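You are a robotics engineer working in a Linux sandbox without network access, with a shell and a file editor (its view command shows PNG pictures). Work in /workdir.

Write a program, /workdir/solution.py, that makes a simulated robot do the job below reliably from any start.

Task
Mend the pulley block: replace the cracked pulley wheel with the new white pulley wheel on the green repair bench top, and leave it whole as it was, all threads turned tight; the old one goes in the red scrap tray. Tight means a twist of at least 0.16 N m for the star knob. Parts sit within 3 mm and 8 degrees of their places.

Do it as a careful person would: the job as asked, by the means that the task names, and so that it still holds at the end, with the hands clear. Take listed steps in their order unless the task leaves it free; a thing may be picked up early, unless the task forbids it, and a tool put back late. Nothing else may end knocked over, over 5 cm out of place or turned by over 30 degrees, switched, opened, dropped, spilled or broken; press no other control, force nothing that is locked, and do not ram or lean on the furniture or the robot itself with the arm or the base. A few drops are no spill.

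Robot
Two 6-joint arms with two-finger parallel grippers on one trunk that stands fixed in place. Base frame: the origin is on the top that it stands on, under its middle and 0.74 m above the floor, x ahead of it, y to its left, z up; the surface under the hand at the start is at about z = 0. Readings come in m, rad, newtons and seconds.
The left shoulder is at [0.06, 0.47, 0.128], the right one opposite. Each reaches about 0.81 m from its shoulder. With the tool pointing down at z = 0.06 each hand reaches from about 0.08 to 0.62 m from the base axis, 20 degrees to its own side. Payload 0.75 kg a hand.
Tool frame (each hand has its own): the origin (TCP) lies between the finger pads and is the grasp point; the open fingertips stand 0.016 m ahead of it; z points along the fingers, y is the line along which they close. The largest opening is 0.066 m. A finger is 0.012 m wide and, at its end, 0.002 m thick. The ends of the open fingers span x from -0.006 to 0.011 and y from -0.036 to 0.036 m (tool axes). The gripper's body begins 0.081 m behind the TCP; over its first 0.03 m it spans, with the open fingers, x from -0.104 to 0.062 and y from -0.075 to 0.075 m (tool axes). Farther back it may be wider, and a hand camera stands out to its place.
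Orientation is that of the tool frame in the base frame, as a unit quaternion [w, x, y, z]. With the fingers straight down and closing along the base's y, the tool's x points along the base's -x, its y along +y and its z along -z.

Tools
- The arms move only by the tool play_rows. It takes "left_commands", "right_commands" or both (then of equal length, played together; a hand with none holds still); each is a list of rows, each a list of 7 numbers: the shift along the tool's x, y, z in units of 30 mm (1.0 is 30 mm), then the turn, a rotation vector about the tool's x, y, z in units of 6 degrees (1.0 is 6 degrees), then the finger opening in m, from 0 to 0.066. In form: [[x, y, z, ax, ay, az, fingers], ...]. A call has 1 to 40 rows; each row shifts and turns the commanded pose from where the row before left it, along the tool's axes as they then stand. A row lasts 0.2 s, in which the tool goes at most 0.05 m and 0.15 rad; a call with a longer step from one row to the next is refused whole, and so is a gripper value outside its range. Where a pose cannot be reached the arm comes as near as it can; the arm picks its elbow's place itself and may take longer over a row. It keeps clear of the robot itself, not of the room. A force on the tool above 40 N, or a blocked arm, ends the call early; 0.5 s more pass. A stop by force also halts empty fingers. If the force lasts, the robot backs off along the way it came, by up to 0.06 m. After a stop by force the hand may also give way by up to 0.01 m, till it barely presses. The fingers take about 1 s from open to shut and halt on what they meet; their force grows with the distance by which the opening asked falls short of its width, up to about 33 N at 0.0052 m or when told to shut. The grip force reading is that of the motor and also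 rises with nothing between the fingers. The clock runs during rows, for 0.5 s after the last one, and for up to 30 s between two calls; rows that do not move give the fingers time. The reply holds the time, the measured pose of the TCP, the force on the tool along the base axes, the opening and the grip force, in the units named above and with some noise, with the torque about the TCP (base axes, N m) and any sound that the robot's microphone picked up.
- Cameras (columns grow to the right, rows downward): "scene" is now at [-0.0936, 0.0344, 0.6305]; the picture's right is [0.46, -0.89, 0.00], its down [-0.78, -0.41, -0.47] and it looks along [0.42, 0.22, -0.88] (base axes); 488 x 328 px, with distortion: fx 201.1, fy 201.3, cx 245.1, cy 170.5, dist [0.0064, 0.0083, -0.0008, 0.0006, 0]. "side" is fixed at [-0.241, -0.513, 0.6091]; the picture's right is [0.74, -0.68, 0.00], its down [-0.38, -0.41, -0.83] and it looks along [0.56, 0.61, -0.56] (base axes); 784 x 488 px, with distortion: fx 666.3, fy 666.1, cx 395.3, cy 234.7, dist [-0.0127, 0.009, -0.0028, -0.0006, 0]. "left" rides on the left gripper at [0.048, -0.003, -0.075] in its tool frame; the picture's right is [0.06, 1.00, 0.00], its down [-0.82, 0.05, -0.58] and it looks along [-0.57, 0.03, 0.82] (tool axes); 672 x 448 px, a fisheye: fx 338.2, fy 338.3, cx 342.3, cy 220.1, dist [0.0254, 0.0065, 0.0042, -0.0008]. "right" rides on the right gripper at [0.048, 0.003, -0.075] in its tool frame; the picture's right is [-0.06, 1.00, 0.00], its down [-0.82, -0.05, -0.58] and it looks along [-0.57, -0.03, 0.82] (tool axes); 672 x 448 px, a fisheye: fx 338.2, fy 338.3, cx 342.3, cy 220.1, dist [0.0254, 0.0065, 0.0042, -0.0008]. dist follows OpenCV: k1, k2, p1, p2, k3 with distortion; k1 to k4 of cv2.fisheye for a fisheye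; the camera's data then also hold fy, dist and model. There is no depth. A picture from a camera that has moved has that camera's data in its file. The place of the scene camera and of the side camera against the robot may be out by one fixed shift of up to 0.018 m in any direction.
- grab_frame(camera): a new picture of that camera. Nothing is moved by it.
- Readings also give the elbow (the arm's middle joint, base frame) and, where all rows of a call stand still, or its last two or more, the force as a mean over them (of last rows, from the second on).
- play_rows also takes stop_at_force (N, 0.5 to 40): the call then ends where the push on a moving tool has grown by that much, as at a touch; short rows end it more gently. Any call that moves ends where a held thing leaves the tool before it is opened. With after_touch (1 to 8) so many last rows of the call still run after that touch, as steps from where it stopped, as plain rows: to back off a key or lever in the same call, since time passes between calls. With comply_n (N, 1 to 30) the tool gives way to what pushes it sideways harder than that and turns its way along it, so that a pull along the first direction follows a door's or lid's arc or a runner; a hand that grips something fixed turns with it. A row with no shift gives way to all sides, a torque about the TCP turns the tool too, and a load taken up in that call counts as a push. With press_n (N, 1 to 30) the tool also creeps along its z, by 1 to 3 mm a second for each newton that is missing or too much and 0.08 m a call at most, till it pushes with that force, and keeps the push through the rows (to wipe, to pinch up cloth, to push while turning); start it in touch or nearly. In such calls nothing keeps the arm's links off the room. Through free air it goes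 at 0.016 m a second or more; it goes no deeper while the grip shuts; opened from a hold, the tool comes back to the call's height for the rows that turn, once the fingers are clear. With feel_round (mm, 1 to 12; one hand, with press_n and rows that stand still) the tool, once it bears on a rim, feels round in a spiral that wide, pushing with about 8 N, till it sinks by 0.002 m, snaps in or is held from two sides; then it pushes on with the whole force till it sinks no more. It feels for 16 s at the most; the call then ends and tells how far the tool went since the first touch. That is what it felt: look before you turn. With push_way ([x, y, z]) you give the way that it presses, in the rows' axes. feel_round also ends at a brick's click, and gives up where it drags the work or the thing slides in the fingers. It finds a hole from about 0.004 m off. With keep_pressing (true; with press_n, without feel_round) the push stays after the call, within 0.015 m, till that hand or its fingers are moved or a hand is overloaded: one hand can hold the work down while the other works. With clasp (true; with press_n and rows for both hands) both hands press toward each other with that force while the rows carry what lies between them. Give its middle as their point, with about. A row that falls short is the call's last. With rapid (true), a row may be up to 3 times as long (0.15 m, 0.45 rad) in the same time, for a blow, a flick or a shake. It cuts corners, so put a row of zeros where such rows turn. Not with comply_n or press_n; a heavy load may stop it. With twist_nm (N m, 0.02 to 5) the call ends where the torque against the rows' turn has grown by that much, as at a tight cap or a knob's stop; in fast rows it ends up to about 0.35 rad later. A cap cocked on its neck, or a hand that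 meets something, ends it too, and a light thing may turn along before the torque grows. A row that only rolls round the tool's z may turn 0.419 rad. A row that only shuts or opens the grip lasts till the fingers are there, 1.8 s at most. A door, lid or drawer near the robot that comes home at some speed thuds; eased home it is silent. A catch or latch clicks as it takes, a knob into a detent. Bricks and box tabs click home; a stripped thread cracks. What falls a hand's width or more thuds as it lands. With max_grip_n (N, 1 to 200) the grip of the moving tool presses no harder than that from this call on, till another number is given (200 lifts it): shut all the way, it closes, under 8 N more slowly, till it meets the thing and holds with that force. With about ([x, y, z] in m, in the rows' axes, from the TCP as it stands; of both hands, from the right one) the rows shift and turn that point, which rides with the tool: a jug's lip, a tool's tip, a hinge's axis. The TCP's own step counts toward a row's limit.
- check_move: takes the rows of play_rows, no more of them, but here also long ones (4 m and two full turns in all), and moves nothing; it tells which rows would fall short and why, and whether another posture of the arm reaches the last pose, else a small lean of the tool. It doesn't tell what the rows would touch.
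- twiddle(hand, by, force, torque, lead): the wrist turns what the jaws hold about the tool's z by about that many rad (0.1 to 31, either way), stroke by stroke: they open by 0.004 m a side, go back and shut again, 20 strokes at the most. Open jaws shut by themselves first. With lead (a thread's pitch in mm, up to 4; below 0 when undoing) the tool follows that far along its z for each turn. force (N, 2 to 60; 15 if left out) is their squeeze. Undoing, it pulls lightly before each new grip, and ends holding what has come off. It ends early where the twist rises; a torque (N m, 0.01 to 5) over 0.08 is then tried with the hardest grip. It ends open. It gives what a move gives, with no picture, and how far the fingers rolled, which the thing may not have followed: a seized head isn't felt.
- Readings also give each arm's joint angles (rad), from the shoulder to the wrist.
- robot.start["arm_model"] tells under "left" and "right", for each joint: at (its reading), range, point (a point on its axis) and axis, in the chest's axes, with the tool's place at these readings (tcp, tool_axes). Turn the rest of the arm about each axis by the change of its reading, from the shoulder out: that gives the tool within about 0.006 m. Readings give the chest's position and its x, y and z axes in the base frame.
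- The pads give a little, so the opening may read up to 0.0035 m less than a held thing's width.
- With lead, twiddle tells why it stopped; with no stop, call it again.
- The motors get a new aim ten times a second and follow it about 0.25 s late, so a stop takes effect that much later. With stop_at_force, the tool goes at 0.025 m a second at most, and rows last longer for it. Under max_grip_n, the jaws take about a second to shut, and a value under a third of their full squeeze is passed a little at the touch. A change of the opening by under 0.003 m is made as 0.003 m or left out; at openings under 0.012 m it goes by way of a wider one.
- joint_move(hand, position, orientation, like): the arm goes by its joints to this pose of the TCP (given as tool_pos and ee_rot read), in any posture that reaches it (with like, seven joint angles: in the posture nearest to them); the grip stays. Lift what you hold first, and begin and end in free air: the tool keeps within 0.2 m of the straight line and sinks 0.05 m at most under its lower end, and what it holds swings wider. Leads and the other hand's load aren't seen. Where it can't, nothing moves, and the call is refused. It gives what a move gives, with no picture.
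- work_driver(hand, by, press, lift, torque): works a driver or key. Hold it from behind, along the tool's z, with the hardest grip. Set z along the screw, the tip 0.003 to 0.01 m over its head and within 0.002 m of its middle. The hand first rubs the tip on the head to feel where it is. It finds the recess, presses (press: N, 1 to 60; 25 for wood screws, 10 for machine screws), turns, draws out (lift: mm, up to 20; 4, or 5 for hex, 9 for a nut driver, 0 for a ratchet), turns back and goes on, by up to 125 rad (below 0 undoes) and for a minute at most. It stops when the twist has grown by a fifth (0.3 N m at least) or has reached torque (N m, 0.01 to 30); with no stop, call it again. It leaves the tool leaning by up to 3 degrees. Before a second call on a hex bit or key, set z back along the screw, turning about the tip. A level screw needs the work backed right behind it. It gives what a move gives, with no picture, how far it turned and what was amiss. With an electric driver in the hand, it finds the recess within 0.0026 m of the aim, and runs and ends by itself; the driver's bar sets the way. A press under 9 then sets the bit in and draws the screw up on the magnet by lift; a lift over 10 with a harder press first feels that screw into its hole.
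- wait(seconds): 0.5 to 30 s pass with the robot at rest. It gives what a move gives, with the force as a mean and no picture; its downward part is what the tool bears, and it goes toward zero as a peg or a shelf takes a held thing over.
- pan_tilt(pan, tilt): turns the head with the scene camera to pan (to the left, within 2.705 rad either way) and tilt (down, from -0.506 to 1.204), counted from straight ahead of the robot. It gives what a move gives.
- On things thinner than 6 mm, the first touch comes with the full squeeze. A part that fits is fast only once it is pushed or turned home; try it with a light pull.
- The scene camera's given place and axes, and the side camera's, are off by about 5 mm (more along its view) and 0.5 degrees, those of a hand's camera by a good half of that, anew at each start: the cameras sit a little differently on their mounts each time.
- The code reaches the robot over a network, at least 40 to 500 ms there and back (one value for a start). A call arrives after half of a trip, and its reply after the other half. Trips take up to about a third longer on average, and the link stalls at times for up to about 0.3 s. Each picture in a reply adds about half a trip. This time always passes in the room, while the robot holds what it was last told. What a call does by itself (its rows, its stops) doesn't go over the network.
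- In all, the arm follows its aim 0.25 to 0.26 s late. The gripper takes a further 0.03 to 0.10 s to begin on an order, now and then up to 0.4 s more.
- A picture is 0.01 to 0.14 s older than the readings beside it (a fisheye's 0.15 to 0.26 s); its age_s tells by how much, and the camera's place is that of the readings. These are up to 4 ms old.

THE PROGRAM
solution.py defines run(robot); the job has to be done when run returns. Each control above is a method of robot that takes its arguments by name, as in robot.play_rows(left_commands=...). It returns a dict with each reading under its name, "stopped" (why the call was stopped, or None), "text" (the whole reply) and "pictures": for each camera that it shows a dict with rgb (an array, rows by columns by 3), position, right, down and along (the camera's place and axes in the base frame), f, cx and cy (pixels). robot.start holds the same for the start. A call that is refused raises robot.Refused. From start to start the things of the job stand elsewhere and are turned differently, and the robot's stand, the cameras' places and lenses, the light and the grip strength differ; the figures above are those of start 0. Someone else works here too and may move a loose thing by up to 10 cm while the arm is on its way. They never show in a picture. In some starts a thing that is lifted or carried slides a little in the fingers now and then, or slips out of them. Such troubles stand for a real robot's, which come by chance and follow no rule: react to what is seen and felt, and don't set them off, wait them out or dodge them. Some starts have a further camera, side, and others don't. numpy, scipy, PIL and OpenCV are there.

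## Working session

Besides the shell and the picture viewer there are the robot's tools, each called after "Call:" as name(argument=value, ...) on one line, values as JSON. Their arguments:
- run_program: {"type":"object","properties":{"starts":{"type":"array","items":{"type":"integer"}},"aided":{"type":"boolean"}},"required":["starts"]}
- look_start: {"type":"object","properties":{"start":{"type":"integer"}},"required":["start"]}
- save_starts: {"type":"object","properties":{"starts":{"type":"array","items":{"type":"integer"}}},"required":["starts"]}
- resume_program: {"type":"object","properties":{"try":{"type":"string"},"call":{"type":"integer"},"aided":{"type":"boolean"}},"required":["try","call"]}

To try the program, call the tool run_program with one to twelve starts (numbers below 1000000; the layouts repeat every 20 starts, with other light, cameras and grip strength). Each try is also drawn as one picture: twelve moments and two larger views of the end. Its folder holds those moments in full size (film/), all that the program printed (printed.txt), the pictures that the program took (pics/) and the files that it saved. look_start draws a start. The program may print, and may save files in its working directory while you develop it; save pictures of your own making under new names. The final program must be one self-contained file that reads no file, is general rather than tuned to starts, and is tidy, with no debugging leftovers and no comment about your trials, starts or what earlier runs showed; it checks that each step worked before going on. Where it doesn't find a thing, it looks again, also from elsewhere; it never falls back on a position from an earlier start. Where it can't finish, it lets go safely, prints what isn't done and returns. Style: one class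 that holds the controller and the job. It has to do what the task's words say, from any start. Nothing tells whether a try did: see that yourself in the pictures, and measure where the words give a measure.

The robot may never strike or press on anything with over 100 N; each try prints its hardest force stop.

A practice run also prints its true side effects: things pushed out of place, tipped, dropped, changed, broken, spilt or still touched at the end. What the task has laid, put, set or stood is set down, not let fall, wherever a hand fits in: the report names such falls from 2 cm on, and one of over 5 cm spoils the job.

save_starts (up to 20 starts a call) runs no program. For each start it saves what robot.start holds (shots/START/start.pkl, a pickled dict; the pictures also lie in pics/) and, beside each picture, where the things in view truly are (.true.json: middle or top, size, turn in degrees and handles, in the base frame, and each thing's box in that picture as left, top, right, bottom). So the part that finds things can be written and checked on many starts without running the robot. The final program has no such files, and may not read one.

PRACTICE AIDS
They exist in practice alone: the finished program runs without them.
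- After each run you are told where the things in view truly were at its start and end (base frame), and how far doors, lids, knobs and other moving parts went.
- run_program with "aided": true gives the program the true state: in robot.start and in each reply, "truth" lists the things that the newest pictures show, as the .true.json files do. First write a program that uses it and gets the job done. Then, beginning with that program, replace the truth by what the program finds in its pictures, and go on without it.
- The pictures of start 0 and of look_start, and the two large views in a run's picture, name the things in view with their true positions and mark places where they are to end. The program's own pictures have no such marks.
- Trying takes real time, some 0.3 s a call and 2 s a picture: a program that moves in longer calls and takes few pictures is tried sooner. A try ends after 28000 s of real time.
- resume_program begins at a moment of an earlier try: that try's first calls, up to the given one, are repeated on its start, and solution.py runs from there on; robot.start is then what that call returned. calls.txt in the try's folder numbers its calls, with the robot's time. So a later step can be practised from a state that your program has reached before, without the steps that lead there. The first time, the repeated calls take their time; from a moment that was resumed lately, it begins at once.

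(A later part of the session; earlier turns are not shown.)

View /workdir/view/a.png

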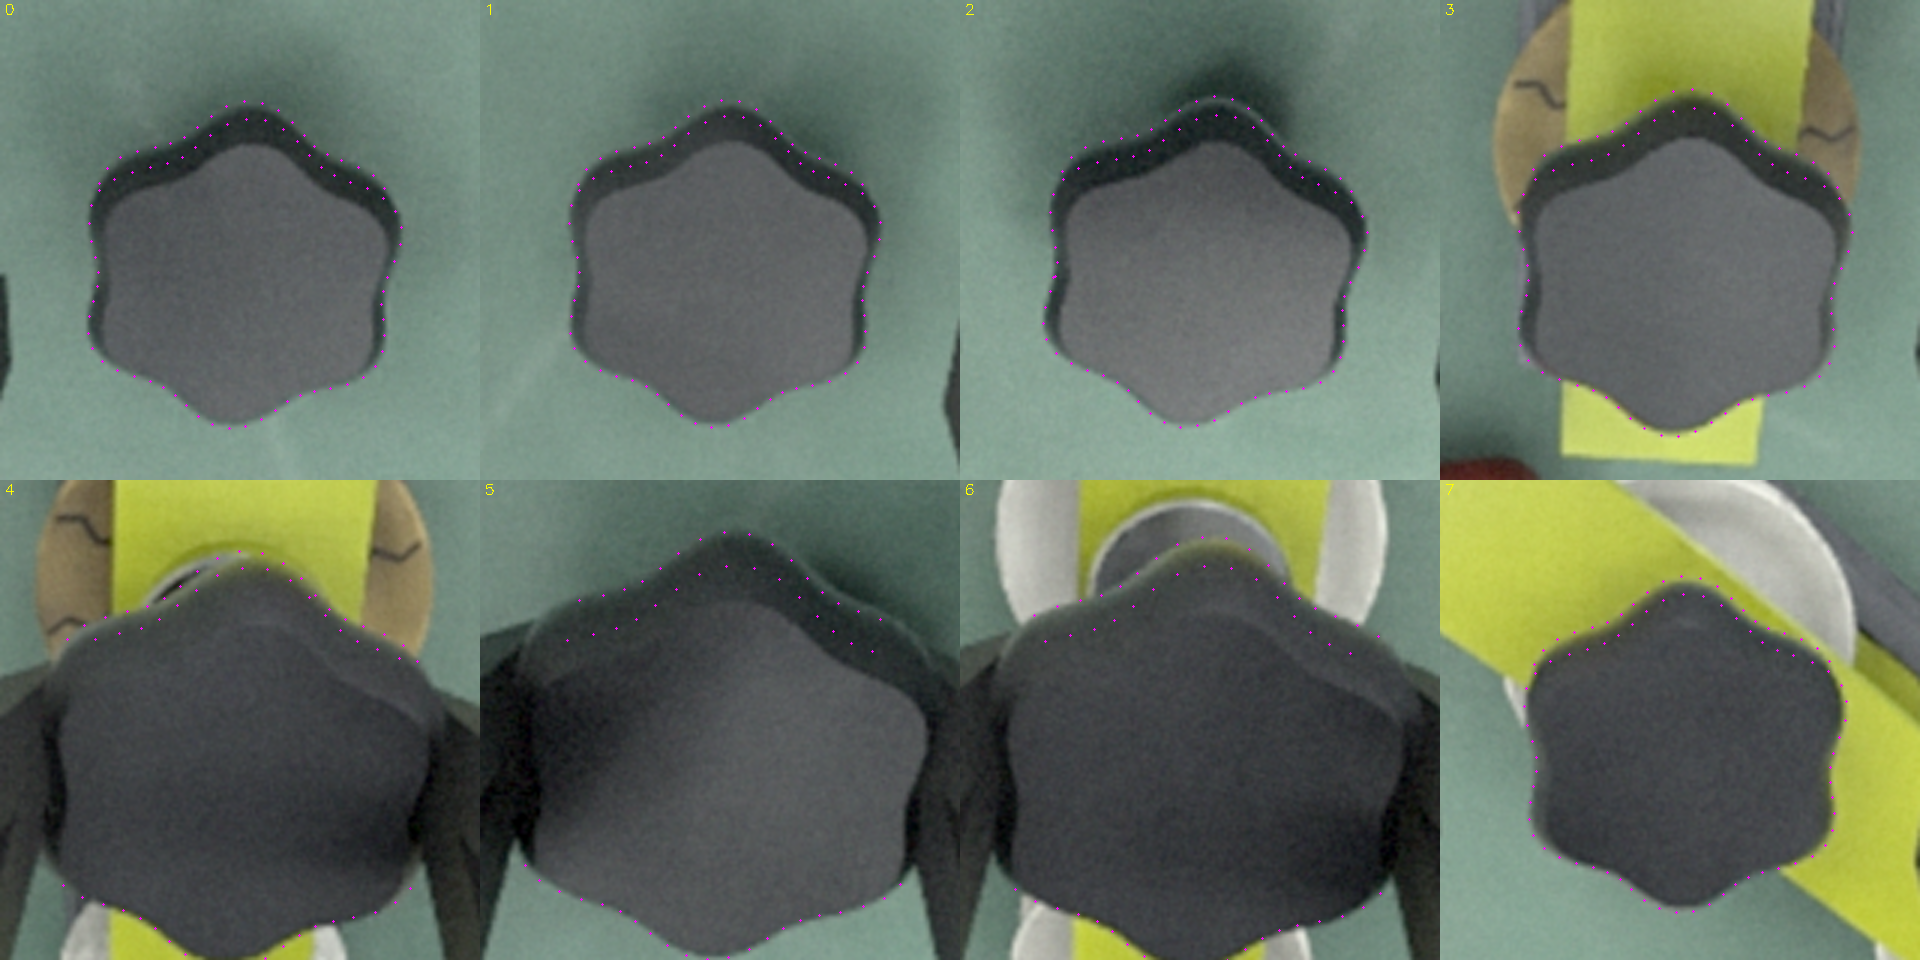

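```bash
cd /workdir && wc -l job.py dev/*.py && sed -n 1,420p job.py
```

```text
  1118 job.py
    26 dev/ba.py
    13 dev/col.py
    27 dev/dbg.py
    66 dev/exp1.py
    61 dev/exp3.py
    25 dev/fake.py
   536 dev/job_v1.py
  1030 dev/job_v2.py
     8 dev/k1.py
    22 dev/kin.py
    21 dev/lay.py
     7 dev/lk.py
    12 dev/off.py
    14 dev/sv.py
   141 dev/vis.py
     7 dev/z1.py
  3134 total
"""Mends the pulley block: takes it apart, swaps the cracked wheel and builds it up again.

Lengths are in metres and angles in radians. The world frame is the block's own: its origin lies on the bench
under the block's middle, y runs along the block and z points up. Poses are 4x4 matrices.
"""
from types import SimpleNamespace

import cv2
import numpy as np
from numpy.linalg import inv, norm, solve
from scipy.ndimage import distance_transform_edt, gaussian_filter1d, maximum_filter1d
from scipy.spatial.transform import Rotation

JOINTS = [0, 1, 3, 4, 5, 6]
OPEN = 0.066
TIP = 0.016
PAD_X = 0.004
AXLE_Y = 0.0431
AXLE_TOP = 0.082
STROKE = 5 * np.pi / 3
PITCH = 0.0015
# Each material's colour, and how far it strays in yellowness, greenness and log brightness.
COLOURS = dict(
    bench=((95, 126, 110), (0.09, 0.075, 0.35)), lime=((145, 160, 24), (0.35, 0.2, 0.3)),
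    cradle=((62, 62, 70), (0.12, 0.08, 0.15)), black=((52, 52, 56), (0.12, 0.08, 0.15)),
    white=((220, 220, 218), (0.1, 0.08, 0.09)), brown=((135, 100, 45), (0.2, 0.15, 0.2)),
    brass=((150, 105, 35), (0.3, 0.2, 0.3)), steel=((170, 170, 175), (0.12, 0.07, 0.2)),
    red=((185, 50, 50), (0.25, 0.35, 0.3)))
MATERIALS = list(COLOURS)


def pose(shift=(0, 0, 0), turn=(0, 0, 0)):
    T = np.eye(4)
    T[:3, :3] = cv2.Rodrigues(np.array(turn, float))[0]
    T[:3, 3] = shift
    return T


def twist(T):
    return np.r_[T[:3, 3], Rotation.from_matrix(T[:3, :3]).as_rotvec()]


def apply(T, points):
    return points @ T[:3, :3].T + T[:3, 3]


def downward(place, yaw):
    """Pose of a tool that points straight down."""
    return pose(place, (0, 0, yaw)) @ np.diag([-1.0, 1, -1, 1])


def raised(T, height):
    return pose((0, 0, height)) @ T


def heading(T):
    """Yaw of a part, or of a tool that points down."""
    return np.arctan2(-T[0, 1], T[1, 1])


def gap(A, B):
    """Shift and turn, along the world's axes, that take pose B to pose A."""
    return np.r_[A[:3, 3] - B[:3, 3], Rotation.from_matrix(A[:3, :3] @ B[:3, :3].T).as_rotvec()]


def jacobian(f, x, step=1e-6):
    r = f(x)
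    return r, np.array([(f(x + e) - r) / step for e in np.eye(len(x)) * step]).T


def camera_pose(pic):
    T = pose(pic['position'])
    T[:3, :3] = Rotation.from_matrix(np.array([pic['right'], pic['down'], pic['along']]).T).as_matrix()
    return T


def project(pic, P):
    """Pixels of points given in the camera's frame."""
    d = pic['dist']
    if pic['model'] == 'fisheye':
        r = np.hypot(P[..., 0], P[..., 1]) + 1e-12
        t = np.arctan2(r, P[..., 2])
        t2 = t * t
        s = t * (1 + t2 * (d[0] + t2 * (d[1] + t2 * (d[2] + t2 * d[3])))) / r
        x, y = P[..., 0] * s, P[..., 1] * s
    else:
        a, b = P[..., 0] / P[..., 2], P[..., 1] / P[..., 2]
        r2 = a * a + b * b
        s = 1 + r2 * (d[0] + r2 * (d[1] + r2 * d[4]))
        x = a * s + 2 * d[2] * a * b + d[3] * (r2 + 2 * a * a)
        y = b * s + d[2] * (r2 + 2 * b * b) + 2 * d[3] * a * b
    return np.stack([pic['f'] * x + pic['cx'], pic['fy'] * y + pic['cy']], -1)


def rays(pic, pixels):
    """Unit rays, in the camera's frame, through these pixels."""
    K = np.array([[pic['f'], 0, pic['cx']], [0, pic['fy'], pic['cy']], [0, 0, 1]])
    undo = cv2.fisheye.undistortPoints if pic['model'] == 'fisheye' else cv2.undistortPoints
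    xy = undo(np.asarray(pixels, float).reshape(-1, 1, 2), K, np.array(pic['dist'], float)).reshape(-1, 2)
    D = np.c_[xy, np.ones(len(xy))]
    return D / norm(D, axis=1)[:, None]


def sample(image, pixels):
    grid = pixels.reshape(len(pixels), -1, 2).astype(np.float32)
    values = cv2.remap(image, grid, None, cv2.INTER_LINEAR, borderMode=cv2.BORDER_REPLICATE)
    return values.reshape(*pixels.shape[:-1], -1)


def tint(rgb):
    """Colour as yellowness, greenness and log brightness."""
    rgb = np.asarray(rgb, np.float32)
    level = rgb.mean(-1) + 20
    return np.stack([(rgb[..., 1] - rgb[..., 2]) / level, (rgb[..., 1] - rgb[..., 0]) / level,
                     0.35 * np.log(level)], -1)


TINTS = tint([colour for colour, _ in COLOURS.values()])


def looks_like(pic, material):
    """The pixels that have this material's colour."""
    return (((pic['tint'] - TINTS[MATERIALS.index(material)]) / COLOURS[material][1]) ** 2).sum(-1) < 4.5


def balanced(pic):
    """The picture with its colour cast and exposure evened out on the bench's green."""
    rgb = pic['rgb'].astype(np.float32)
    green = (abs(tint(cv2.blur(rgb, (3, 3)))[..., :2] - [0.12, 0.27]) < [0.2, 0.14]).all(-1)
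    if green.mean() > 0.03:
        rgb *= COLOURS['bench'][0] / np.median(rgb[green], 0)
    smooth = cv2.GaussianBlur(np.sqrt(rgb), (0, 0), 1.3)
    slopes = np.dstack([cv2.Sobel(smooth, -1, 1, 0, scale=1 / 8), cv2.Sobel(smooth, -1, 0, 1, scale=1 / 8)])
    return dict(pic, rgb=rgb, tint=tint(cv2.GaussianBlur(rgb, (0, 0), 0.7)), slopes=slopes)


def solid(kind, a, b, z0, z1, material, at=(0, 0, 0), edges=True, hole=0.0):
    """A box of half sides a and b, a cylinder of radius a, or a star whose six lobes stand out from radius a
    by b; from height z0 to z1."""
    return SimpleNamespace(kind=kind, a=a, b=b, z0=z0, z1=z1, material=MATERIALS.index(material), T=pose(at),
                           edges=edges, hole=hole)


def placed(T, solids):
    return [SimpleNamespace(**{**vars(s), 'T': T @ s.T}) for s in solids]


def wheel_shape(material):
    return [solid('cyl', 0.0292, 0, 0.0012, 0.0023, material), solid('cyl', 0.023, 0, 0.002, 0.016, material, edges=False),
            solid('cyl', 0.0292, 0, 0.0158, 0.0168, material, hole=0.0125)]


SHAPES = dict(
    knob=[solid('cyl', 0.0105, 0, 0, 0.014, 'black'), solid('star', 0.0189, 0.0016, 0.016, 0.025, 'black')],
    washer=[solid('cyl', 0.013, 0, 0, 0.008, 'steel', hole=0.0062)],
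    cover=[solid('cyl', 0.0062, 0, 0.008, 0.008, 'lime', (x, 0, 0)) for x in (-AXLE_Y, AXLE_Y)]
    + [solid('box', 0.09, 0.016, 0.0002, 0.008, 'lime')],
    spacer=[solid('cyl', 0.01, 0, 0, 0.008, 'brass', hole=0.0062)],
    wheel=wheel_shape('white'), cracked=wheel_shape('brown'),
    tray=[solid('box', a, b, 0, 0.032, 'red', (x, y, 0)) for k in (-0.061, 0.061)
          for a, b, x, y in ((0.0015, 0.0625, k, 0), (0.0625, 0.0015, 0, k))] + [solid('box', 0.06, 0.06, 0, 0.004, 'red')],
    plate=[solid('box', 0.0179, 0.0899, 0.018, 0.0196, 'lime')])
CRADLE = [solid('box', 0.0302, 0.1022, 0, 0.0116, 'cradle'), solid('box', 0.0265, 0.0985, 0.0116, 0.018, 'cradle')]
for _end in (-1, 1):
    CRADLE += [solid('box', 0.0112, 0.0093, 0, 0.0047, 'cradle', (0, 0.115 * _end, 0)),
               solid('cyl', 0.0045, 0, 0.0047, 0.006, 'white', (0, 0.115 * _end, 0), False)]
    SHAPES['plate'] += [solid('cyl', 0.004, 0, 0.02, 0.054, 'steel', (0, 0.081 * _end, 0), False),
                        solid('cyl', 0.01, 0, 0.02, 0.028, 'brass', (0, AXLE_Y * _end, 0), False),
                        solid('cyl', 0.005, 0, 0.028, AXLE_TOP, 'steel', (0, AXLE_Y * _end, 0), False)]
FACES = {kind: solids[-1] for kind, solids in SHAPES.items()}
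FACES['tray'] = solid('box', 0.0625, 0.0625, 0, 0.026, 'red')


def grip_on(opening, width, height=0.018, offset=PAD_X, symmetry=np.pi / 12):
    """How a part is taken: across its own y, the TCP this high over its foot and this far off its axis."""
    return SimpleNamespace(opening=opening, width=width, symmetry=symmetry,
                           tool=downward((0, 0, height), 0) @ pose((-offset, 0, 0)))


GRIPS = dict(knob=grip_on(0.05, 0.0347, 0.024, 0, np.pi / 3), washer=grip_on(0.042, 0.0252),
             cover=grip_on(0.048, 0.0312, symmetry=np.pi), spacer=grip_on(0.036, 0.0192),
             wheel=grip_on(OPEN, 0.0562), cracked=grip_on(OPEN, 0.0562))


def cast(solids, origin, D):
    """Distance to, and index of, the first solid on each ray; index -1 is the bench."""
    with np.errstate(all='ignore'):
        best = np.where(D[:, 2] < 0, -origin[2] / D[:, 2], 9.0)
        who = np.full(len(D), -1)
        for i, s in enumerate(solids):
            o, d = (origin - s.T[:3, 3]) @ s.T[:3, :3], D @ s.T[:3, :3]
            slabs = [(2, s.z0, s.z1)] + ([(0, -s.a, s.a), (1, -s.b, s.b)] if s.kind == 'box' else [])
            near, far = -np.inf, np.inf
            for k, low, high in slabs:
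                t0, t1 = (low - o[k]) / d[:, k], (high - o[k]) / d[:, k]
                near, far = np.maximum(near, np.minimum(t0, t1)), np.minimum(far, np.maximum(t0, t1))
            if s.kind == 'star':
                levels = (np.linspace(s.z0, s.z1, 4)[:, None] - o[2]) / d[:, 2]
                near = np.where(covers(s, o + levels[..., None] * d), levels, np.inf).min(0)
                far = near + 1e-4
            elif s.kind == 'cyl':
                A, B = d[:, 0] ** 2 + d[:, 1] ** 2, d[:, :2] @ o[:2]
                root = np.sqrt(B * B - A * (o[:2] @ o[:2] - s.a ** 2))
                near, far = np.maximum(near, (-B - root) / A), np.minimum(far, (-B + root) / A)
            hit = (near < far) & (near > 0) & (near < best)
            best = np.where(hit, near, best)
            who[hit] = i
    return best, who


def outline(s, eye, step=0.002):
    """Points on a solid's edges as seen from the eye, and the edges' directions there."""
    lines, points, tangents = [], [], []
    if s.kind == 'box':
        corners = np.array([(-1, -1), (1, -1), (1, 1), (-1, 1)]) * [s.a, s.b]
        lines = [((*corners[k - 1], z), (*corners[k], z)) for k in range(4) for z in (s.z0, s.z1)]
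    else:
        angle = np.linspace(0, 2 * np.pi, max(24, int(6.28 * s.a / step)), endpoint=False)
        for radius, z in [(s.a, z) for z in {s.z0, s.z1}] + [(s.hole, s.z1)] * (s.hole > 0):
            rim, next_rim = ((radius + s.b * np.cos(6 * t))[:, None] * np.c_[np.cos(t), np.sin(t), 0 * t] + [0, 0, z]
                             for t in (angle, angle + 1e-4))
            points.append(rim)
            tangents.append((next_rim - rim) / norm(next_rim - rim, axis=1)[:, None])
        o = (eye - s.T[:3, 3]) @ s.T[:3, :3]
        corners = []
        if np.hypot(*o[:2]) > 1.3 * s.a and s.kind == 'cyl':
            sides = np.arctan2(o[1], o[0]) + np.array([-1, 1]) * np.arccos(s.a / np.hypot(*o[:2]))
            corners = s.a * np.c_[np.cos(sides), np.sin(sides)]
    lines += [((*c, s.z0), (*c, s.z1)) for c in corners if s.z1 - s.z0 > 0.005]
    for start, end in np.array(lines):
        length = norm(end - start)
        along = np.linspace(0.002, length - 0.002, max(2, int(length / step)))[:, None]
        points.append(start + along * (end - start) / length)
        tangents.append(np.tile((end - start) / length, (len(along), 1)))
    return apply(s.T, np.vstack(points)), np.vstack(tangents) @ s.T[:3, :3].T


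def normals(pic, camera, points, tangents):
    """Pixels of edge points, and the edges' normals in the picture."""
    into = inv(camera)
    pixels = project(pic, apply(into, points))
    along = project(pic, apply(into, points + 1e-4 * tangents)) - pixels
    return pixels, along[:, ::-1] * [1, -1] / (norm(along, axis=1)[:, None] + 1e-12)


def profiles(pic, pixels, normal, offsets):
    """The picture's colours across edge points."""
    across = pixels[:, None, None] + offsets[None, :, None, None] * normal[:, None, None]
    along = np.array([-1.5, 0, 1.5])[None, None, :, None] * (normal[:, ::-1] * [1, -1])[:, None, None]
    return sample(pic['rgb'].astype(np.float32), across + along).mean(2)


def refine_edge(colours, offsets, index):
    """Offset of the steepest colour step near each index, and whether there is one."""
    row = np.arange(len(index))
    step = colours[row, index + 5] - colours[row, index - 5]
    slope = gaussian_filter1d(np.einsum('nsk,nk->ns', colours, step), 1.5, axis=1, order=1)
    peak = np.where(abs(np.arange(len(offsets)) - index[:, None]) <= 4, slope, -1e9).argmax(1)
    a, b, c = slope[row, peak - 1], slope[row, peak], slope[row, peak + 1]
    return offsets[peak] + 0.25 * (a - c) / np.minimum(a - 2 * b + c, -1e-6), (b >= a) & (b >= c)


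def match_edges(pic, camera, solids, wanted, reach, hidden):
    """Finds in the picture the visible edges of the solids with the wanted indices."""
    eye = camera[:3, 3]
    found = [(*outline(solids[i], eye), i) for i in wanted if solids[i].edges]
    points, tangents = np.vstack([f[0] for f in found]), np.vstack([f[1] for f in found])
    owner = np.concatenate([np.full(len(f[0]), f[2]) for f in found])
    pixels, normal = normals(pic, camera, points, tangents)
    keep = inside(pixels, hidden)
    if keep.sum() < 8:
        return None
    points, owner, pixels, normal = points[keep], owner[keep], pixels[keep], normal[keep]
    beside = pixels + np.array([-2.5, -0.3, 0.3, 2.5])[:, None, None] * normal
    depth, who = (v.reshape(4, -1) for v in cast(solids, eye, rays(pic, beside) @ camera[:3, :3].T))
    material = np.array([s.material for s in solids] + [0])[who]
    distance = norm(points - eye, axis=1)
    keep = ((who[1:3] == owner) & (abs(depth[1:3] - distance) < 0.003)).any(0) & (depth[1:3].min(0) > distance - 0.003)
    keep &= (material[0] == material[1]) & (material[1] != material[2]) & (material[2] == material[3])
    if keep.sum() < 8:
        return None
    points, pixels, normal = points[keep], pixels[keep], normal[keep]
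    before, after = TINTS[material[1, keep]][:, None], TINTS[material[2, keep]][:, None]
    offsets = np.arange(-reach - 4, reach + 4.01, 0.5)
    colours = profiles(pic, pixels, normal, offsets)
    tints, step = tint(colours), after - before
    rise = 7 * gaussian_filter1d((tints * step).sum(2) / (step * step).sum(2), 2.0, axis=1, order=1)
    odd = sum(norm((np.roll(tints, k, 1) - t) * [1, 1, 0.5], axis=2) for k, t in ((6, before), (-6, after)))
    score = np.minimum(rise, 0.8) * np.exp(-0.5 * (offsets / (reach + 1)) ** 2 - (odd / 0.9) ** 2) + 1e-3 * rise
    score[:, :8] = score[:, -8:] = -1
    offset, good = refine_edge(colours, offsets, score.argmax(1))
    good &= score.max(1) > 0.12
    return SimpleNamespace(points=points[good], normal=normal[good], tried=len(points),
                           pixels=(pixels + offset[:, None] * normal)[good])


def misfit(pic, camera, points, edges):
    return ((project(pic, apply(inv(camera), points)) - edges.pixels) * edges.normal).sum(1)


def robust_step(residuals, x, prior, scale):
    """Gauss-Newton steps on edge residuals; gives the parameters, their information and the residuals."""
    for _ in range(4):
        r, J = jacobian(residuals, x)
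        weight = 1.3 / (1 + (r / scale) ** 2)
        information = J.T @ (J * weight[:, None])
        x = x - solve(information + prior, J.T @ (weight * r) + prior @ x)
    return x, information, residuals(x)


def inside(pixels, hidden):
    """Which pixels lie in the picture and are not hidden."""
    size = np.array(hidden.shape[::-1])
    column, row = np.moveaxis(pixels.clip(0, size - 1).astype(int), -1, 0)
    return ((pixels > 4) & (pixels < size - 5)).all(-1) & ~hidden[row, column]


def rims(own, others, eye):
    """The points on the edges of these solids that the eye can see, and the edges' directions there."""
    points, tangents = map(np.vstack, zip(*(outline(s, eye) for s in own if s.edges)))
    distance = norm(points - eye, axis=1)
    seen = cast(own + others, eye, (points - eye) / distance[:, None])[0] > distance - 0.0008
    return points[seen], tangents[seen]


def edge_scores(view, solids, poses):
    """How much of their outline the solids show in the picture at each of these poses, which are near one another."""
    points, tangents = rims(solids, placed(inv(poses[0]), view.solids), apply(inv(poses[0]), view.camera[:3, 3]))
    if len(points) < 10:
        return np.zeros(len(poses))
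    step = 1 + len(points) // 120
    into = inv(view.camera) @ poses
    pixels, ahead = (project(view.pic, np.einsum('gjk,nk->gnj', into[:, :3, :3], p[::step]) + into[:, None, :3, 3])
                     for p in (points, points + 1e-4 * tangents))
    along = (ahead - pixels) / (norm(ahead - pixels, axis=-1, keepdims=True) + 1e-12)
    slopes = np.stack([sample(view.pic['slopes'][..., k:k + 3], pixels) for k in (0, 3)], -1)
    across, lengthwise = (norm(np.einsum('gnck,gnk->gnc', slopes, d), axis=-1) for d in (along[..., ::-1] * [1, -1], along))
    strength = np.tanh(((across - 1.5 * lengthwise) / 0.6).clip(0))
    return np.where(inside(pixels, view.hidden), strength, 0.2).mean(1)


def match_rims(view, own, reach):
    """Finds, for each visible edge point of these solids, the strongest colour step near it."""
    points, tangents = rims(own, view.solids, view.camera[:3, 3])
    pixels, normal = normals(view.pic, view.camera, points, tangents)
    keep = inside(pixels, view.hidden)
    if keep.sum() < 10:
        return None
    points, pixels, normal = points[keep], pixels[keep], normal[keep]
    offsets = np.arange(-reach - 4, reach + 4.01, 0.5)
    colours = profiles(view.pic, pixels, normal, offsets)
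    slope = 2 * norm(gaussian_filter1d(np.sqrt(colours), 1.5, axis=1, order=1), axis=2)
    score = (slope * np.exp(-0.5 * (offsets / reach) ** 2))[:, 8:-8]
    offset, good = refine_edge(colours, offsets, score.argmax(1) + 8)
    good &= score.max(1) > 0.3
    return SimpleNamespace(points=points[good], normal=normal[good], tried=len(points),
                           pixels=(pixels + offset[:, None] * normal)[good])


def poses_about(T, spans, steps):
    """T, and a lattice of poses shifted and turned along its own axes."""
    lattice = np.stack(np.meshgrid(*(np.arange(-round(span / step), round(span / step) + 1) * step
                                     for span, step in zip(spans, steps))), -1).reshape(-1, 6)
    moves = np.tile(np.eye(4), (len(lattice) + 1, 1, 1))
    moves[1:, :3, 3], moves[1:, :3, :3] = lattice[:, :3], Rotation.from_rotvec(lattice[:, 3:]).as_matrix()
    return T @ moves


def fit_rims(views, solids, T, spread):
    """The pose near T at which the solids' edges lie on the pictures', and the share of them that do."""
    x, prior = np.zeros(6), np.diag(np.maximum(spread, 1e-6) ** -2.0)
    for reach in (2.5, 2, 1.5):
        now = T @ pose(x[:3], x[3:])
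        matches = [(view, edges) for view in views if (edges := match_rims(view, placed(now, solids), reach))]
        if sum(len(edges.points) for _, edges in matches) < 12:
            return T, 0.0
        x, _, r = robust_step(lambda v: np.concatenate([
            misfit(view.pic, view.camera, apply(T @ pose(v[:3], v[3:]) @ inv(now), edges.points), edges)
            for view, edges in matches]), x, prior, 0.3 * reach)
    return T @ pose(x[:3], x[3:]), (abs(r) < 0.9).sum() / max(30, sum(edges.tried for _, edges in matches))


def from_above(pic, camera, image, points):
    """The image's values at these points of the world; 0 outside the picture."""
    seen = apply(inv(camera), points)
    pixels = np.where(seen[..., 2:] > 0.3 * norm(seen, axis=-1, keepdims=True), project(pic, seen), -9)
    return cv2.remap(image.astype(np.float32), pixels.astype(np.float32), None, cv2.INTER_LINEAR)


def square_grid(centre, half, cell):
    n = int(half / cell)
    x, y = np.mgrid[-n:n + 1, -n:n + 1] * cell
    return np.stack([x, y, 0 * x], -1) + centre


def covers(s, points, margin=0.0):
    """Which of these points, in its part's frame, lie over the solid."""
    x, y = points[..., 0], points[..., 1]
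    if s.kind == 'box':
        return (abs(x) < s.a + margin) & (abs(y) < s.b + margin)
    lobes = s.b * np.cos(6 * np.arctan2(y, x)) if s.kind == 'star' else 0
    return (np.hypot(x, y) < s.a + lobes + margin) & (np.hypot(x, y) >= s.hole - margin)


def sightings(pic, camera, hidden, face, centre, half, floor=0.0, count=3):
    """Scores (2 at best) and poses of the likeliest places for a level face of this shape and colour."""
    cell = 0.0025 if face.a > 0.05 else 0.0012
    own, bench = looks_like(pic, MATERIALS[face.material]), looks_like(pic, 'bench')
    grid = square_grid((*centre[:2], floor + face.z1), half + face.a + 0.02, cell)
    within = from_above(pic, camera, (2.0 * own - 1) * ~hidden, grid)
    around = from_above(pic, camera, (0.3 + 0.7 * bench - 1.3 * own) * ~hidden, grid)
    band = 0.004 + 0.25 * face.a
    patch = square_grid((0, 0, 0), np.hypot(face.a, face.b) + band, cell)
    yaws = np.radians(np.arange(0, 180 if face.a > face.b else 90, 5)) if face.kind == 'box' else [0.0]
    scores = []
    for yaw in yaws:
        turned = patch @ pose(turn=(0, 0, yaw))[:3, :3]
        body, rim = covers(face, turned), covers(face, turned, band) & ~covers(face, turned, 0.001)
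        scores.append(sum(cv2.filter2D(image, -1, (kernel / kernel.sum()).astype(np.float32), borderType=0)
                          for image, kernel in ((within, body), (around, rim))))
```

```bash
cd /workdir && sed -n 420,800p job.py
```

```text
                          for image, kernel in ((within, body), (around, rim))))
    best, turn, found = np.max(scores, 0), np.argmax(scores, 0), []
    for _ in range(count):
        peak = np.unravel_index(best.argmax(), best.shape)
        found.append((float(best[peak]), pose((*grid[peak][:2], floor), (0, 0, yaws[turn[peak]]))))
        best[norm(grid - grid[peak], axis=-1) < face.a] = -2
    return found


def tops(solids):
    """Points on the upper faces of solids."""
    points = []
    for s in solids:
        x, y = np.meshgrid(*(np.linspace(-r, r, 3 + int(r / 0.003)) for r in ((s.a, s.b) if s.kind == 'box' else (s.a + s.b,) * 2)))
        top = np.stack([x, y, 0 * x + s.z1], -1).reshape(-1, 3)
        points.append(apply(s.T, top[covers(s, top, 0.001)]))
    return np.vstack(points)


def hand_clearance(T, opening, points):
    """Least sideways distance of the hand from those points that reach higher than its fingertips."""
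    x, y, z = apply(inv(T), points).T
    up = TIP + 0.006 - z
    fingers = opening / 2 + np.interp(up, [0.005, 0.03, 0.055], [0.002, 0.015, 0.042])
    boxes = ((0, -0.001 - 0.36 * up.clip(0, 0.1), 0.01 + 0.18 * up.clip(0, 0.1), fingers),
             (0.076, 0.02, 0.075, 0.025), (0.094, -0.104, 0.062, 0.075))
    return min(np.hypot(np.maximum(back - x, x - front).clip(0), (abs(y) - side).clip(0))[up > foot].min(initial=1)
               for foot, back, front, side in boxes)


def part_clearance(T, kind, points):
    """Least sideways distance of a part from those points that reach higher than its foot."""
    x, y, z = apply(inv(T), points).T
    face = FACES[kind]
    if face.kind == 'box':
        return np.hypot((abs(x) - face.a).clip(0), (abs(y) - face.b).clip(0))[z > -0.006].min(initial=1)
    return np.hypot(x, y)[z > -0.006].min(initial=1) - face.a - face.b


def finger_edges(width):
    """Points on the fingers' outline near the tips, and its directions, in the tool's frame."""
    points, tangents = [], []
    for s in (-1, 1):
        near, far = np.array([0.00948, s * width / 2, TIP]), np.array([-0.00086, s * width / 2, TIP])
        for start, way, sign, steps in ((near, (0.1728, 0.5245 * s, -1), s, np.linspace(0.003, 0.025, 12)),
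                                        (near, far - near, -s, np.linspace(0.2, 0.8, 8)),
                                        (far, (-0.361, 0.0998 * s, -1), -s, np.linspace(0.003, 0.03, 12))):
            points.append(start + steps[:, None] * way)
            tangents.append(np.tile(sign * np.array(way) / norm(way), (len(steps), 1)))
    return np.vstack(points), np.vstack(tangents)


class Trouble(Exception):
    """A step that did not work."""


class Part:
    """A thing on the bench: where it is, and where it sits in the block."""

    def __init__(self, name, kind, T, seated):
        self.name, self.kind, self.T, self.seat, self.seated = name, kind, T, T, seated
        self.in_hand = self.spot = None


class PulleyMender:
    # Calibration of an arm: joint offsets, camera mount, and the base's shift and turn against the block.
    SPREAD = np.array([0.03] * 6 + [0.003, 0.003, 0.005] + [0.004] * 3 + [0.03, 0.03, 0.004, 0.003, 0.003, 0.08])

    def __init__(self, robot):
        self.robot = robot
        self.arms = {name: self.make_arm(name) for name in ('left', 'right')}
        self.parts = {}
        self.clutter = np.zeros((0, 3))
        self.note(robot.start)

    # ---- arms ----

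    def make_arm(self, name):
        start = self.robot.start
        model, chest = start['arm_model'][name], np.array(start['chest position'])
        home = pose(model['tcp'] + chest)
        home[:3, :3] = Rotation.from_matrix(np.array(model['tool_axes']).T).as_matrix()
        axes = np.array(model['axis'])[JOINTS]
        tool = self.read_pose(start, name)
        return SimpleNamespace(
            name=name, side=1 if name == 'left' else -1, roll_sign=np.sign(axes[5] @ home[:3, 2]),
            at=np.array(model['at'])[JOINTS], home=home,
            limits=np.array(model['range'])[JOINTS], axes=axes / norm(axes, axis=1)[:, None],
            pivots=np.array(model['point'])[JOINTS] + chest, command=tool, opening=OPEN, held=None,
            mount=inv(tool) @ camera_pose(start['pictures'][name]), base=np.eye(4), calibration=np.zeros(18),
            views=[], finger_views=[], lead=np.array([[-3.8, -22, -7, -3, -4, -4], [1.5, 4, 8, 5, 2, 1]]) * 1e-3)

    @staticmethod
    def read_pose(reply, name):
        T = pose(reply[name + '_tool_pos'])
        T[:3, :3] = Rotation.from_quat(np.roll(reply[name + '_ee_rot'], -1)).as_matrix()
        return T

    def note(self, reply):
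        """Takes in a reply's readings; the finely read tool position sharpens the coarsely read joints."""
        self.reply = reply
        for arm in self.arms.values():
            q = np.array(reply[arm.name + '_joint angles'])[JOINTS]
            T, J = self.forward(arm, q)
            weighted = J.T * np.array([1e8] * 3 + [2e6] * 3)
            arm.q = q + solve(weighted @ J + 1e7 * np.eye(6), weighted @ gap(self.read_pose(reply, arm.name), T))
            arm.width = reply[arm.name + '_width']
        return reply

    @staticmethod
    def forward(arm, q):
        """Tool pose and Jacobian in the base frame, as the motors read them."""
        T, axes, pivots = np.eye(4), [], []
        for axis, pivot, angle in zip(arm.axes, arm.pivots, q - arm.at):
            axes.append(T[:3, :3] @ axis)
            pivots.append(apply(T, pivot))
            turn = pose(turn=axis * angle)
            turn[:3, 3] = pivot - turn[:3, :3] @ pivot
            T = T @ turn
        T = T @ arm.home
        return T, np.vstack([np.cross(axes, T[:3, 3] - pivots).T, np.transpose(axes)])

    def inverse(self, arm, T, q):
        """Joint readings for a tool pose in the base frame, or None if it is out of reach."""
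        for _ in range(30):
            now, J = self.forward(arm, q)
            error = gap(T, now)
            if norm(error) < 1e-6:
                return q
            step = solve(J.T @ J + 1e-7 * np.eye(6), J.T @ error)
            q = np.clip(q + step * min(1, 0.4 / abs(step).max()), *arm.limits.T)
        return None

    @staticmethod
    def base(arm, calibration=None):
        c = arm.calibration if calibration is None else calibration
        return pose(c[12:15], c[15:18]) @ arm.base

    def tool(self, arm, q=None, calibration=None):
        """True pose of the tool in the world."""
        c = arm.calibration if calibration is None else calibration
        return self.base(arm, c) @ self.forward(arm, (arm.q if q is None else q) + c[:6])[0]

    @staticmethod
    def mount(arm, calibration=None):
        c = arm.calibration if calibration is None else calibration
        return arm.mount @ pose(c[6:9], c[9:12])

    def joints_for(self, arm, T, near=None):
        offsets = arm.calibration[:6]
        q = self.inverse(arm, inv(self.base(arm)) @ T, (arm.q if near is None else near) + offsets)
        return None if q is None else q - offsets

    def play(self, arm, commands, still=2, **options):
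        """Takes the commanded pose through these base-frame poses, one row each."""
        rows = []
        for T in commands:
            step = twist(inv(arm.command) @ T)
            rows.append([*(step[:3] / 0.03), *(np.degrees(step[3:]) / 6), arm.opening])
            arm.command = T
        rows += [[0] * 6 + [arm.opening]] * still
        for first in range(0, len(rows), 40):
            self.note(self.robot.play_rows(**{arm.name + '_commands': rows[first:first + 40]}, **options))
            if self.reply['stopped']:
                self.resync(arm)
                raise Trouble(f"the {arm.name} arm was stopped: {self.reply['stopped']}")

    def resync(self, arm):
        arm.command = self.read_pose(self.reply, arm.name)

    def move(self, arm, *goals, step=0.025, learn=True, still=2, **options):
        """Moves the true tool pose along straight lines, each joint's command leading it by its friction."""
        start, before, commands = self.tool(arm), arm.q, []
        aim = self.inverse(arm, arm.command, arm.q)
        aim = arm.q if aim is None else aim
        q, anchor, way = arm.q, arm.q, np.zeros(6)
        for goal in goals:
            change = gap(goal, start)
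            count = int(np.ceil(max(norm(change[:3]) / step, norm(change[3:]) / 0.11, 1e-6)))
            for share in np.arange(1, count + 1) / count:
                T = pose(turn=share * change[3:]) @ start
                T[:3, 3] = start[:3, 3] + share * change[:3]
                q = self.joints_for(arm, T, q)
                if q is None:
                    raise Trouble(f'a place is out of reach of the {arm.name} arm')
                moving = abs(q - anchor) > np.array([0.4, 1.5, 0.7, 1.5, 1.0, 1.5]) * 1e-3
                way = np.where(moving, np.sign(q - anchor), way)
                anchor = np.where(moving, q, anchor)
                aim = np.where(moving, q + np.where(way > 0, arm.lead[1], arm.lead[0]), aim)
                commands.append(self.forward(arm, aim)[0])
            start = goal
        self.play(arm, commands, still, **options)
        if learn:
            for j in np.flatnonzero(way):
                k = int(way[j] > 0)
                arm.lead[k, j] += 0.7 * np.clip(anchor[j] - arm.q[j], -0.006, 0.006)
            arm.lead[1] = np.maximum(arm.lead[1], arm.lead[0] + 0.001)
        return gap(goals[-1], self.tool(arm))

    def settle(self, arm, goal, within=0.0004, tries=5):
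        """Repeats a move until the tool stands at the goal."""
        for _ in range(tries):
            error = gap(goal, self.tool(arm))
            if norm(error[:2]) < within and abs(error[2]) < 3 * within and norm(error[3:]) < 20 * within:
                break
            self.move(arm, goal, still=1)
        return gap(goal, self.tool(arm))

    def grip(self, arm, opening, **options):
        arm.opening = opening
        self.play(arm, [], still=2, **options)
        return arm.width

    # ---- seeing ----

    def snap(self, arm):
        return balanced(self.robot.grab_frame(camera=arm.name)['pictures'][arm.name])

    def view(self, arm, pic, without=()):
        """A hand's picture with its camera's pose, what the fingers hide, and the known solids."""
        return SimpleNamespace(pic=pic, camera=self.camera(arm), hidden=self.finger_mask(arm, pic),
                               solids=self.solids(without))

    def camera(self, arm):
        return self.tool(arm) @ self.mount(arm)

    def finger_mask(self, arm, pic):
        """The pixels that the fingers cover."""
        mask = np.zeros(pic['rgb'].shape[:2], np.uint8)
        for s in (-1, 1):
            rim = [(0.0181, 0.09, -0.034), (0.0138, 0.0131, -0.009), (0.0095, 0, TIP), (-0.0009, 0, TIP),
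                   (-0.0189, 0.005, -0.034), (-0.04, 0.008, -0.08), (-0.04, 0.09, -0.08)]
            rim = np.array(rim) * [1, s, 1] + [0, s * arm.width / 2, 0]
            rim = np.vstack([np.linspace(a, b, 8) for a, b in zip(rim, np.roll(rim, -1, 0))])
            cv2.fillPoly(mask, [project(pic, apply(inv(self.mount(arm)), rim)).astype(np.int32)], 1)
        return cv2.dilate(mask, np.ones((9, 9))) > 0

    def see_fingers(self, arm, pic):
        """Measures how the camera sits on the hand from the outline of the empty fingers."""
        points, tangents = finger_edges(arm.width)
        x, prior = arm.calibration[6:12], np.diag(self.SPREAD[6:12] ** -2)
        for reach in (25, 15, 10, 6, 4):
            pixels, normal = normals(pic, arm.mount @ pose(x[:3], x[3:]), points, tangents)
            offsets = np.arange(-reach - 4, reach + 4.01, 0.5)
            colours = profiles(pic, pixels, normal, offsets)
            rise = gaussian_filter1d(np.log(colours.mean(2) + 10), 2, axis=1, order=1) * np.exp(-(offsets / reach) ** 2)
            offset, good = refine_edge(colours, offsets, rise[:, 8:-8].argmax(1) + 8)
            edges = SimpleNamespace(pixels=(pixels + offset[:, None] * normal)[good], normal=normal[good])
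            x, information, r = robust_step(
                lambda v: misfit(pic, arm.mount @ pose(v[:3], v[3:]), points[good], edges), x, prior, reach / 6)
        if (abs(r) < 0.6).sum() > 0.7 * len(points):
            arm.finger_views.append((x, information))
            self.calibrate(arm)

    def solids(self, without=()):
        """The model of everything known, in the world."""
        return CRADLE + [s for part in self.parts.values() if part not in without
                         for s in placed(self.where(part), SHAPES[part.kind])]

    def where(self, part):
        for arm in self.arms.values():
            if arm.held is part:
                return self.tool(arm) @ part.in_hand
        return part.T

    @staticmethod
    def coarse_turn(pic, camera, solids, hidden, span):
        """Turns the camera so that the model's colours fall best on the picture's."""
        rows, columns = hidden.shape
        grid = np.mgrid[2:columns:7, 2:rows:7]
        D = rays(pic, grid.reshape(2, -1).T)
        who = cast(solids, camera[:3, 3], D @ camera[:3, :3].T)[1]
        near = cv2.dilate((who >= 0).reshape(grid.shape[1:]).astype(np.uint8), np.ones((5, 5))).ravel() > 0
        material, D = np.array([s.material for s in solids] + [0])[who][near], D[near]
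        tints = cv2.GaussianBlur(tint(pic['rgb']), (0, 0), 1.5)
        alike = np.exp(-0.5 * (((tints[:, :, None] - TINTS) / [0.25, 0.18, 0.25]) ** 2).sum(-1))
        alike[hidden] = 0.35
        alike = np.pad(alike, ((1, 1), (1, 1), (0, 0)), constant_values=0.35)
        best = np.zeros(3)
        for step, n in ((0.04, span), (0.0133, 2)):
            turns = best + np.mgrid[-n:n + 1, -n:n + 1, -min(n, 4):min(n, 4) + 1].reshape(3, -1).T * step
            p = np.rint(project(pic, np.einsum('nj,gjk->gnk', D, Rotation.from_rotvec(turns).as_matrix()))).astype(int) + 1
            best = turns[alike[p[..., 1].clip(0, rows + 1), p[..., 0].clip(0, columns + 1), material].mean(1).argmax()]
        return camera @ pose(turn=best)

    def see_block(self, arm, pic):
        """Locates the hand's camera against the block and adds that view to the arm's calibration."""
        camera, hidden = self.camera(arm), self.finger_mask(arm, pic)
        solids = self.solids(without=[part for part in self.parts.values() if not part.seated])
        wanted = [i for i, s in enumerate(solids) if MATERIALS[s.material] in ('lime', 'cradle')]
        rough = len(arm.views) < 3
        if rough:
            camera = self.coarse_turn(pic, camera, solids, hidden, 4 if arm.views else 7)
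        prior = np.diag(np.repeat([0.02, 0.1] if rough else [0.003, 0.015], 3) ** -2)
        x = np.zeros(6)
        for reach in (12, 8, 5, 3, 3) if rough else (6, 3, 3):
            edges = match_edges(pic, camera @ pose(x[:3], x[3:]), solids, wanted, reach, hidden)
            if edges is None or len(edges.points) < 40:
                return False
            x, information, r = robust_step(
                lambda v: misfit(pic, camera @ pose(v[:3], v[3:]), edges.points, edges), x, prior, 0.2 * reach)
        self.last_fit = (camera @ pose(x[:3], x[3:]), edges, r)
        if (abs(r) < 1).sum() < 0.6 * edges.tried:
            return False
        covariance = inv(information + 1e-2 * prior) + np.diag(np.repeat([0.0003, 0.002], 3) ** 2)
        arm.views.append((arm.q, camera @ pose(x[:3], x[3:]), np.linalg.cholesky(inv(covariance)).T))
        self.calibrate(arm)
        return True

    def calibrate(self, arm):
        def residuals(c):
            mount = self.mount(arm, c)
            return np.concatenate([root @ twist(inv(seen) @ self.tool(arm, q, c) @ mount)
                                   for q, seen, root in arm.views] + [c / self.SPREAD])

        for _ in range(2):
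            r, J = jacobian(residuals, arm.calibration)
            information, slope = J.T @ J, J.T @ r
            for x, finger_information in arm.finger_views[-3:]:
                information[6:12, 6:12] += finger_information
                slope[6:12] += finger_information @ (arm.calibration[6:12] - x)
            arm.calibration = arm.calibration - solve(information, slope)

    # ---- the bench ----

    def add_part(self, name, kind, T, seated=True):
        self.parts[name] = Part(name, kind, T, seated)
        return self.parts[name]

    def survey(self):
        """Finds the block, the tray, the new wheel and the free bench with the scene camera."""
        for pan, tilt in ((0, 1.0), (0.4, 0.8), (-0.4, 0.8)):
            self.note(self.robot.pan_tilt(pan=pan, tilt=tilt))
            pic = balanced(self.robot.grab_frame(camera='scene')['pictures']['scene'])
            camera, nothing = camera_pose(pic), np.zeros(pic['rgb'].shape[:2], bool)
            found = [sightings(pic, camera, nothing, FACES[kind], (0.25, 0), 0.42, floor)[0]
                     for kind, floor in (('cover', 0.054), ('tray', 0), ('wheel', 0))]
            if min(score for score, _ in found) > 0.85:
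                break
            for arm in self.arms.values():
                self.rest(arm)
        else:
            raise Trouble('the block, the tray and the new wheel were not all seen')
        block = found[0][1]
        world = inv(pose((*block[:2, 3], 0), (0, 0, heading(block) - np.pi / 2)))
        for arm in self.arms.values():
            arm.base = world
        self.add_part('plate', 'plate', pose())
        self.add_part('cover', 'cover', pose((0, 0, 0.054), (0, 0, np.pi / 2)))
        for end in (-1, 1):
            for kind, z in (('wheel', 0.028), ('spacer', 0.046), ('washer', 0.062), ('knob', 0.071)):
                self.add_part((kind, end), kind, pose((0, end * AXLE_Y, z), (0, 0, np.pi / 2)))
        self.add_part('tray', 'tray', world @ found[1][1], False)
        self.add_part('new wheel', 'wheel', world @ found[2][1], False)
        self.map_bench(pic, world @ camera)

    def map_bench(self, pic, camera):
        """Notes where the bench is bare, and takes all else that is not a part for a steep heap."""
        cell = 0.006
        grid = square_grid((0, 0, 0), 0.55, cell)
        green = from_above(pic, camera, 2.0 * looks_like(pic, 'bench') - 1, grid)
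        ways = (grid - camera[:3, 3]).reshape(-1, 3)
        known = cast(self.solids(), camera[:3, 3], ways / norm(ways, axis=1)[:, None])[1].reshape(green.shape) >= 0
        strange = (green < 0) & (distance_transform_edt(~known) > 4)
        strange = cv2.morphologyEx(strange.astype(np.uint8), cv2.MORPH_OPEN, np.ones((2, 2))) > 0
        depth = distance_transform_edt(strange) * cell
        heaps = (grid + (0.015 + 2.7 * depth)[..., None] * [0, 0, 1])[strange & (depth < 0.1)]
        base = self.base(self.arms['left'])
        columns = [solid('cyl', 0.05, 0, 0, 0.2, 'black', (*at[:2], 0))
                   for at in [self.robot.start['chest position']] + [arm.pivots[0] for arm in self.arms.values()]]
        self.clutter = np.vstack([heaps, tops(placed(base, columns))])
        self.spots = grid[::2, ::2][distance_transform_edt((green != 0) & ~strange)[::2, ::2] * cell > 0.035]

    def obstacles(self, without=()):
        held = [arm.held for arm in self.arms.values()]
        return np.vstack([self.clutter, tops(self.solids(without=[*without, *held]))])

    def stretch(self, arm, T):
        """Distance from the shoulder to the wrist with the tool at this pose."""
        return norm(apply(T, np.array([0, 0, -0.2])) - apply(self.base(arm), arm.pivots[1]))
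```

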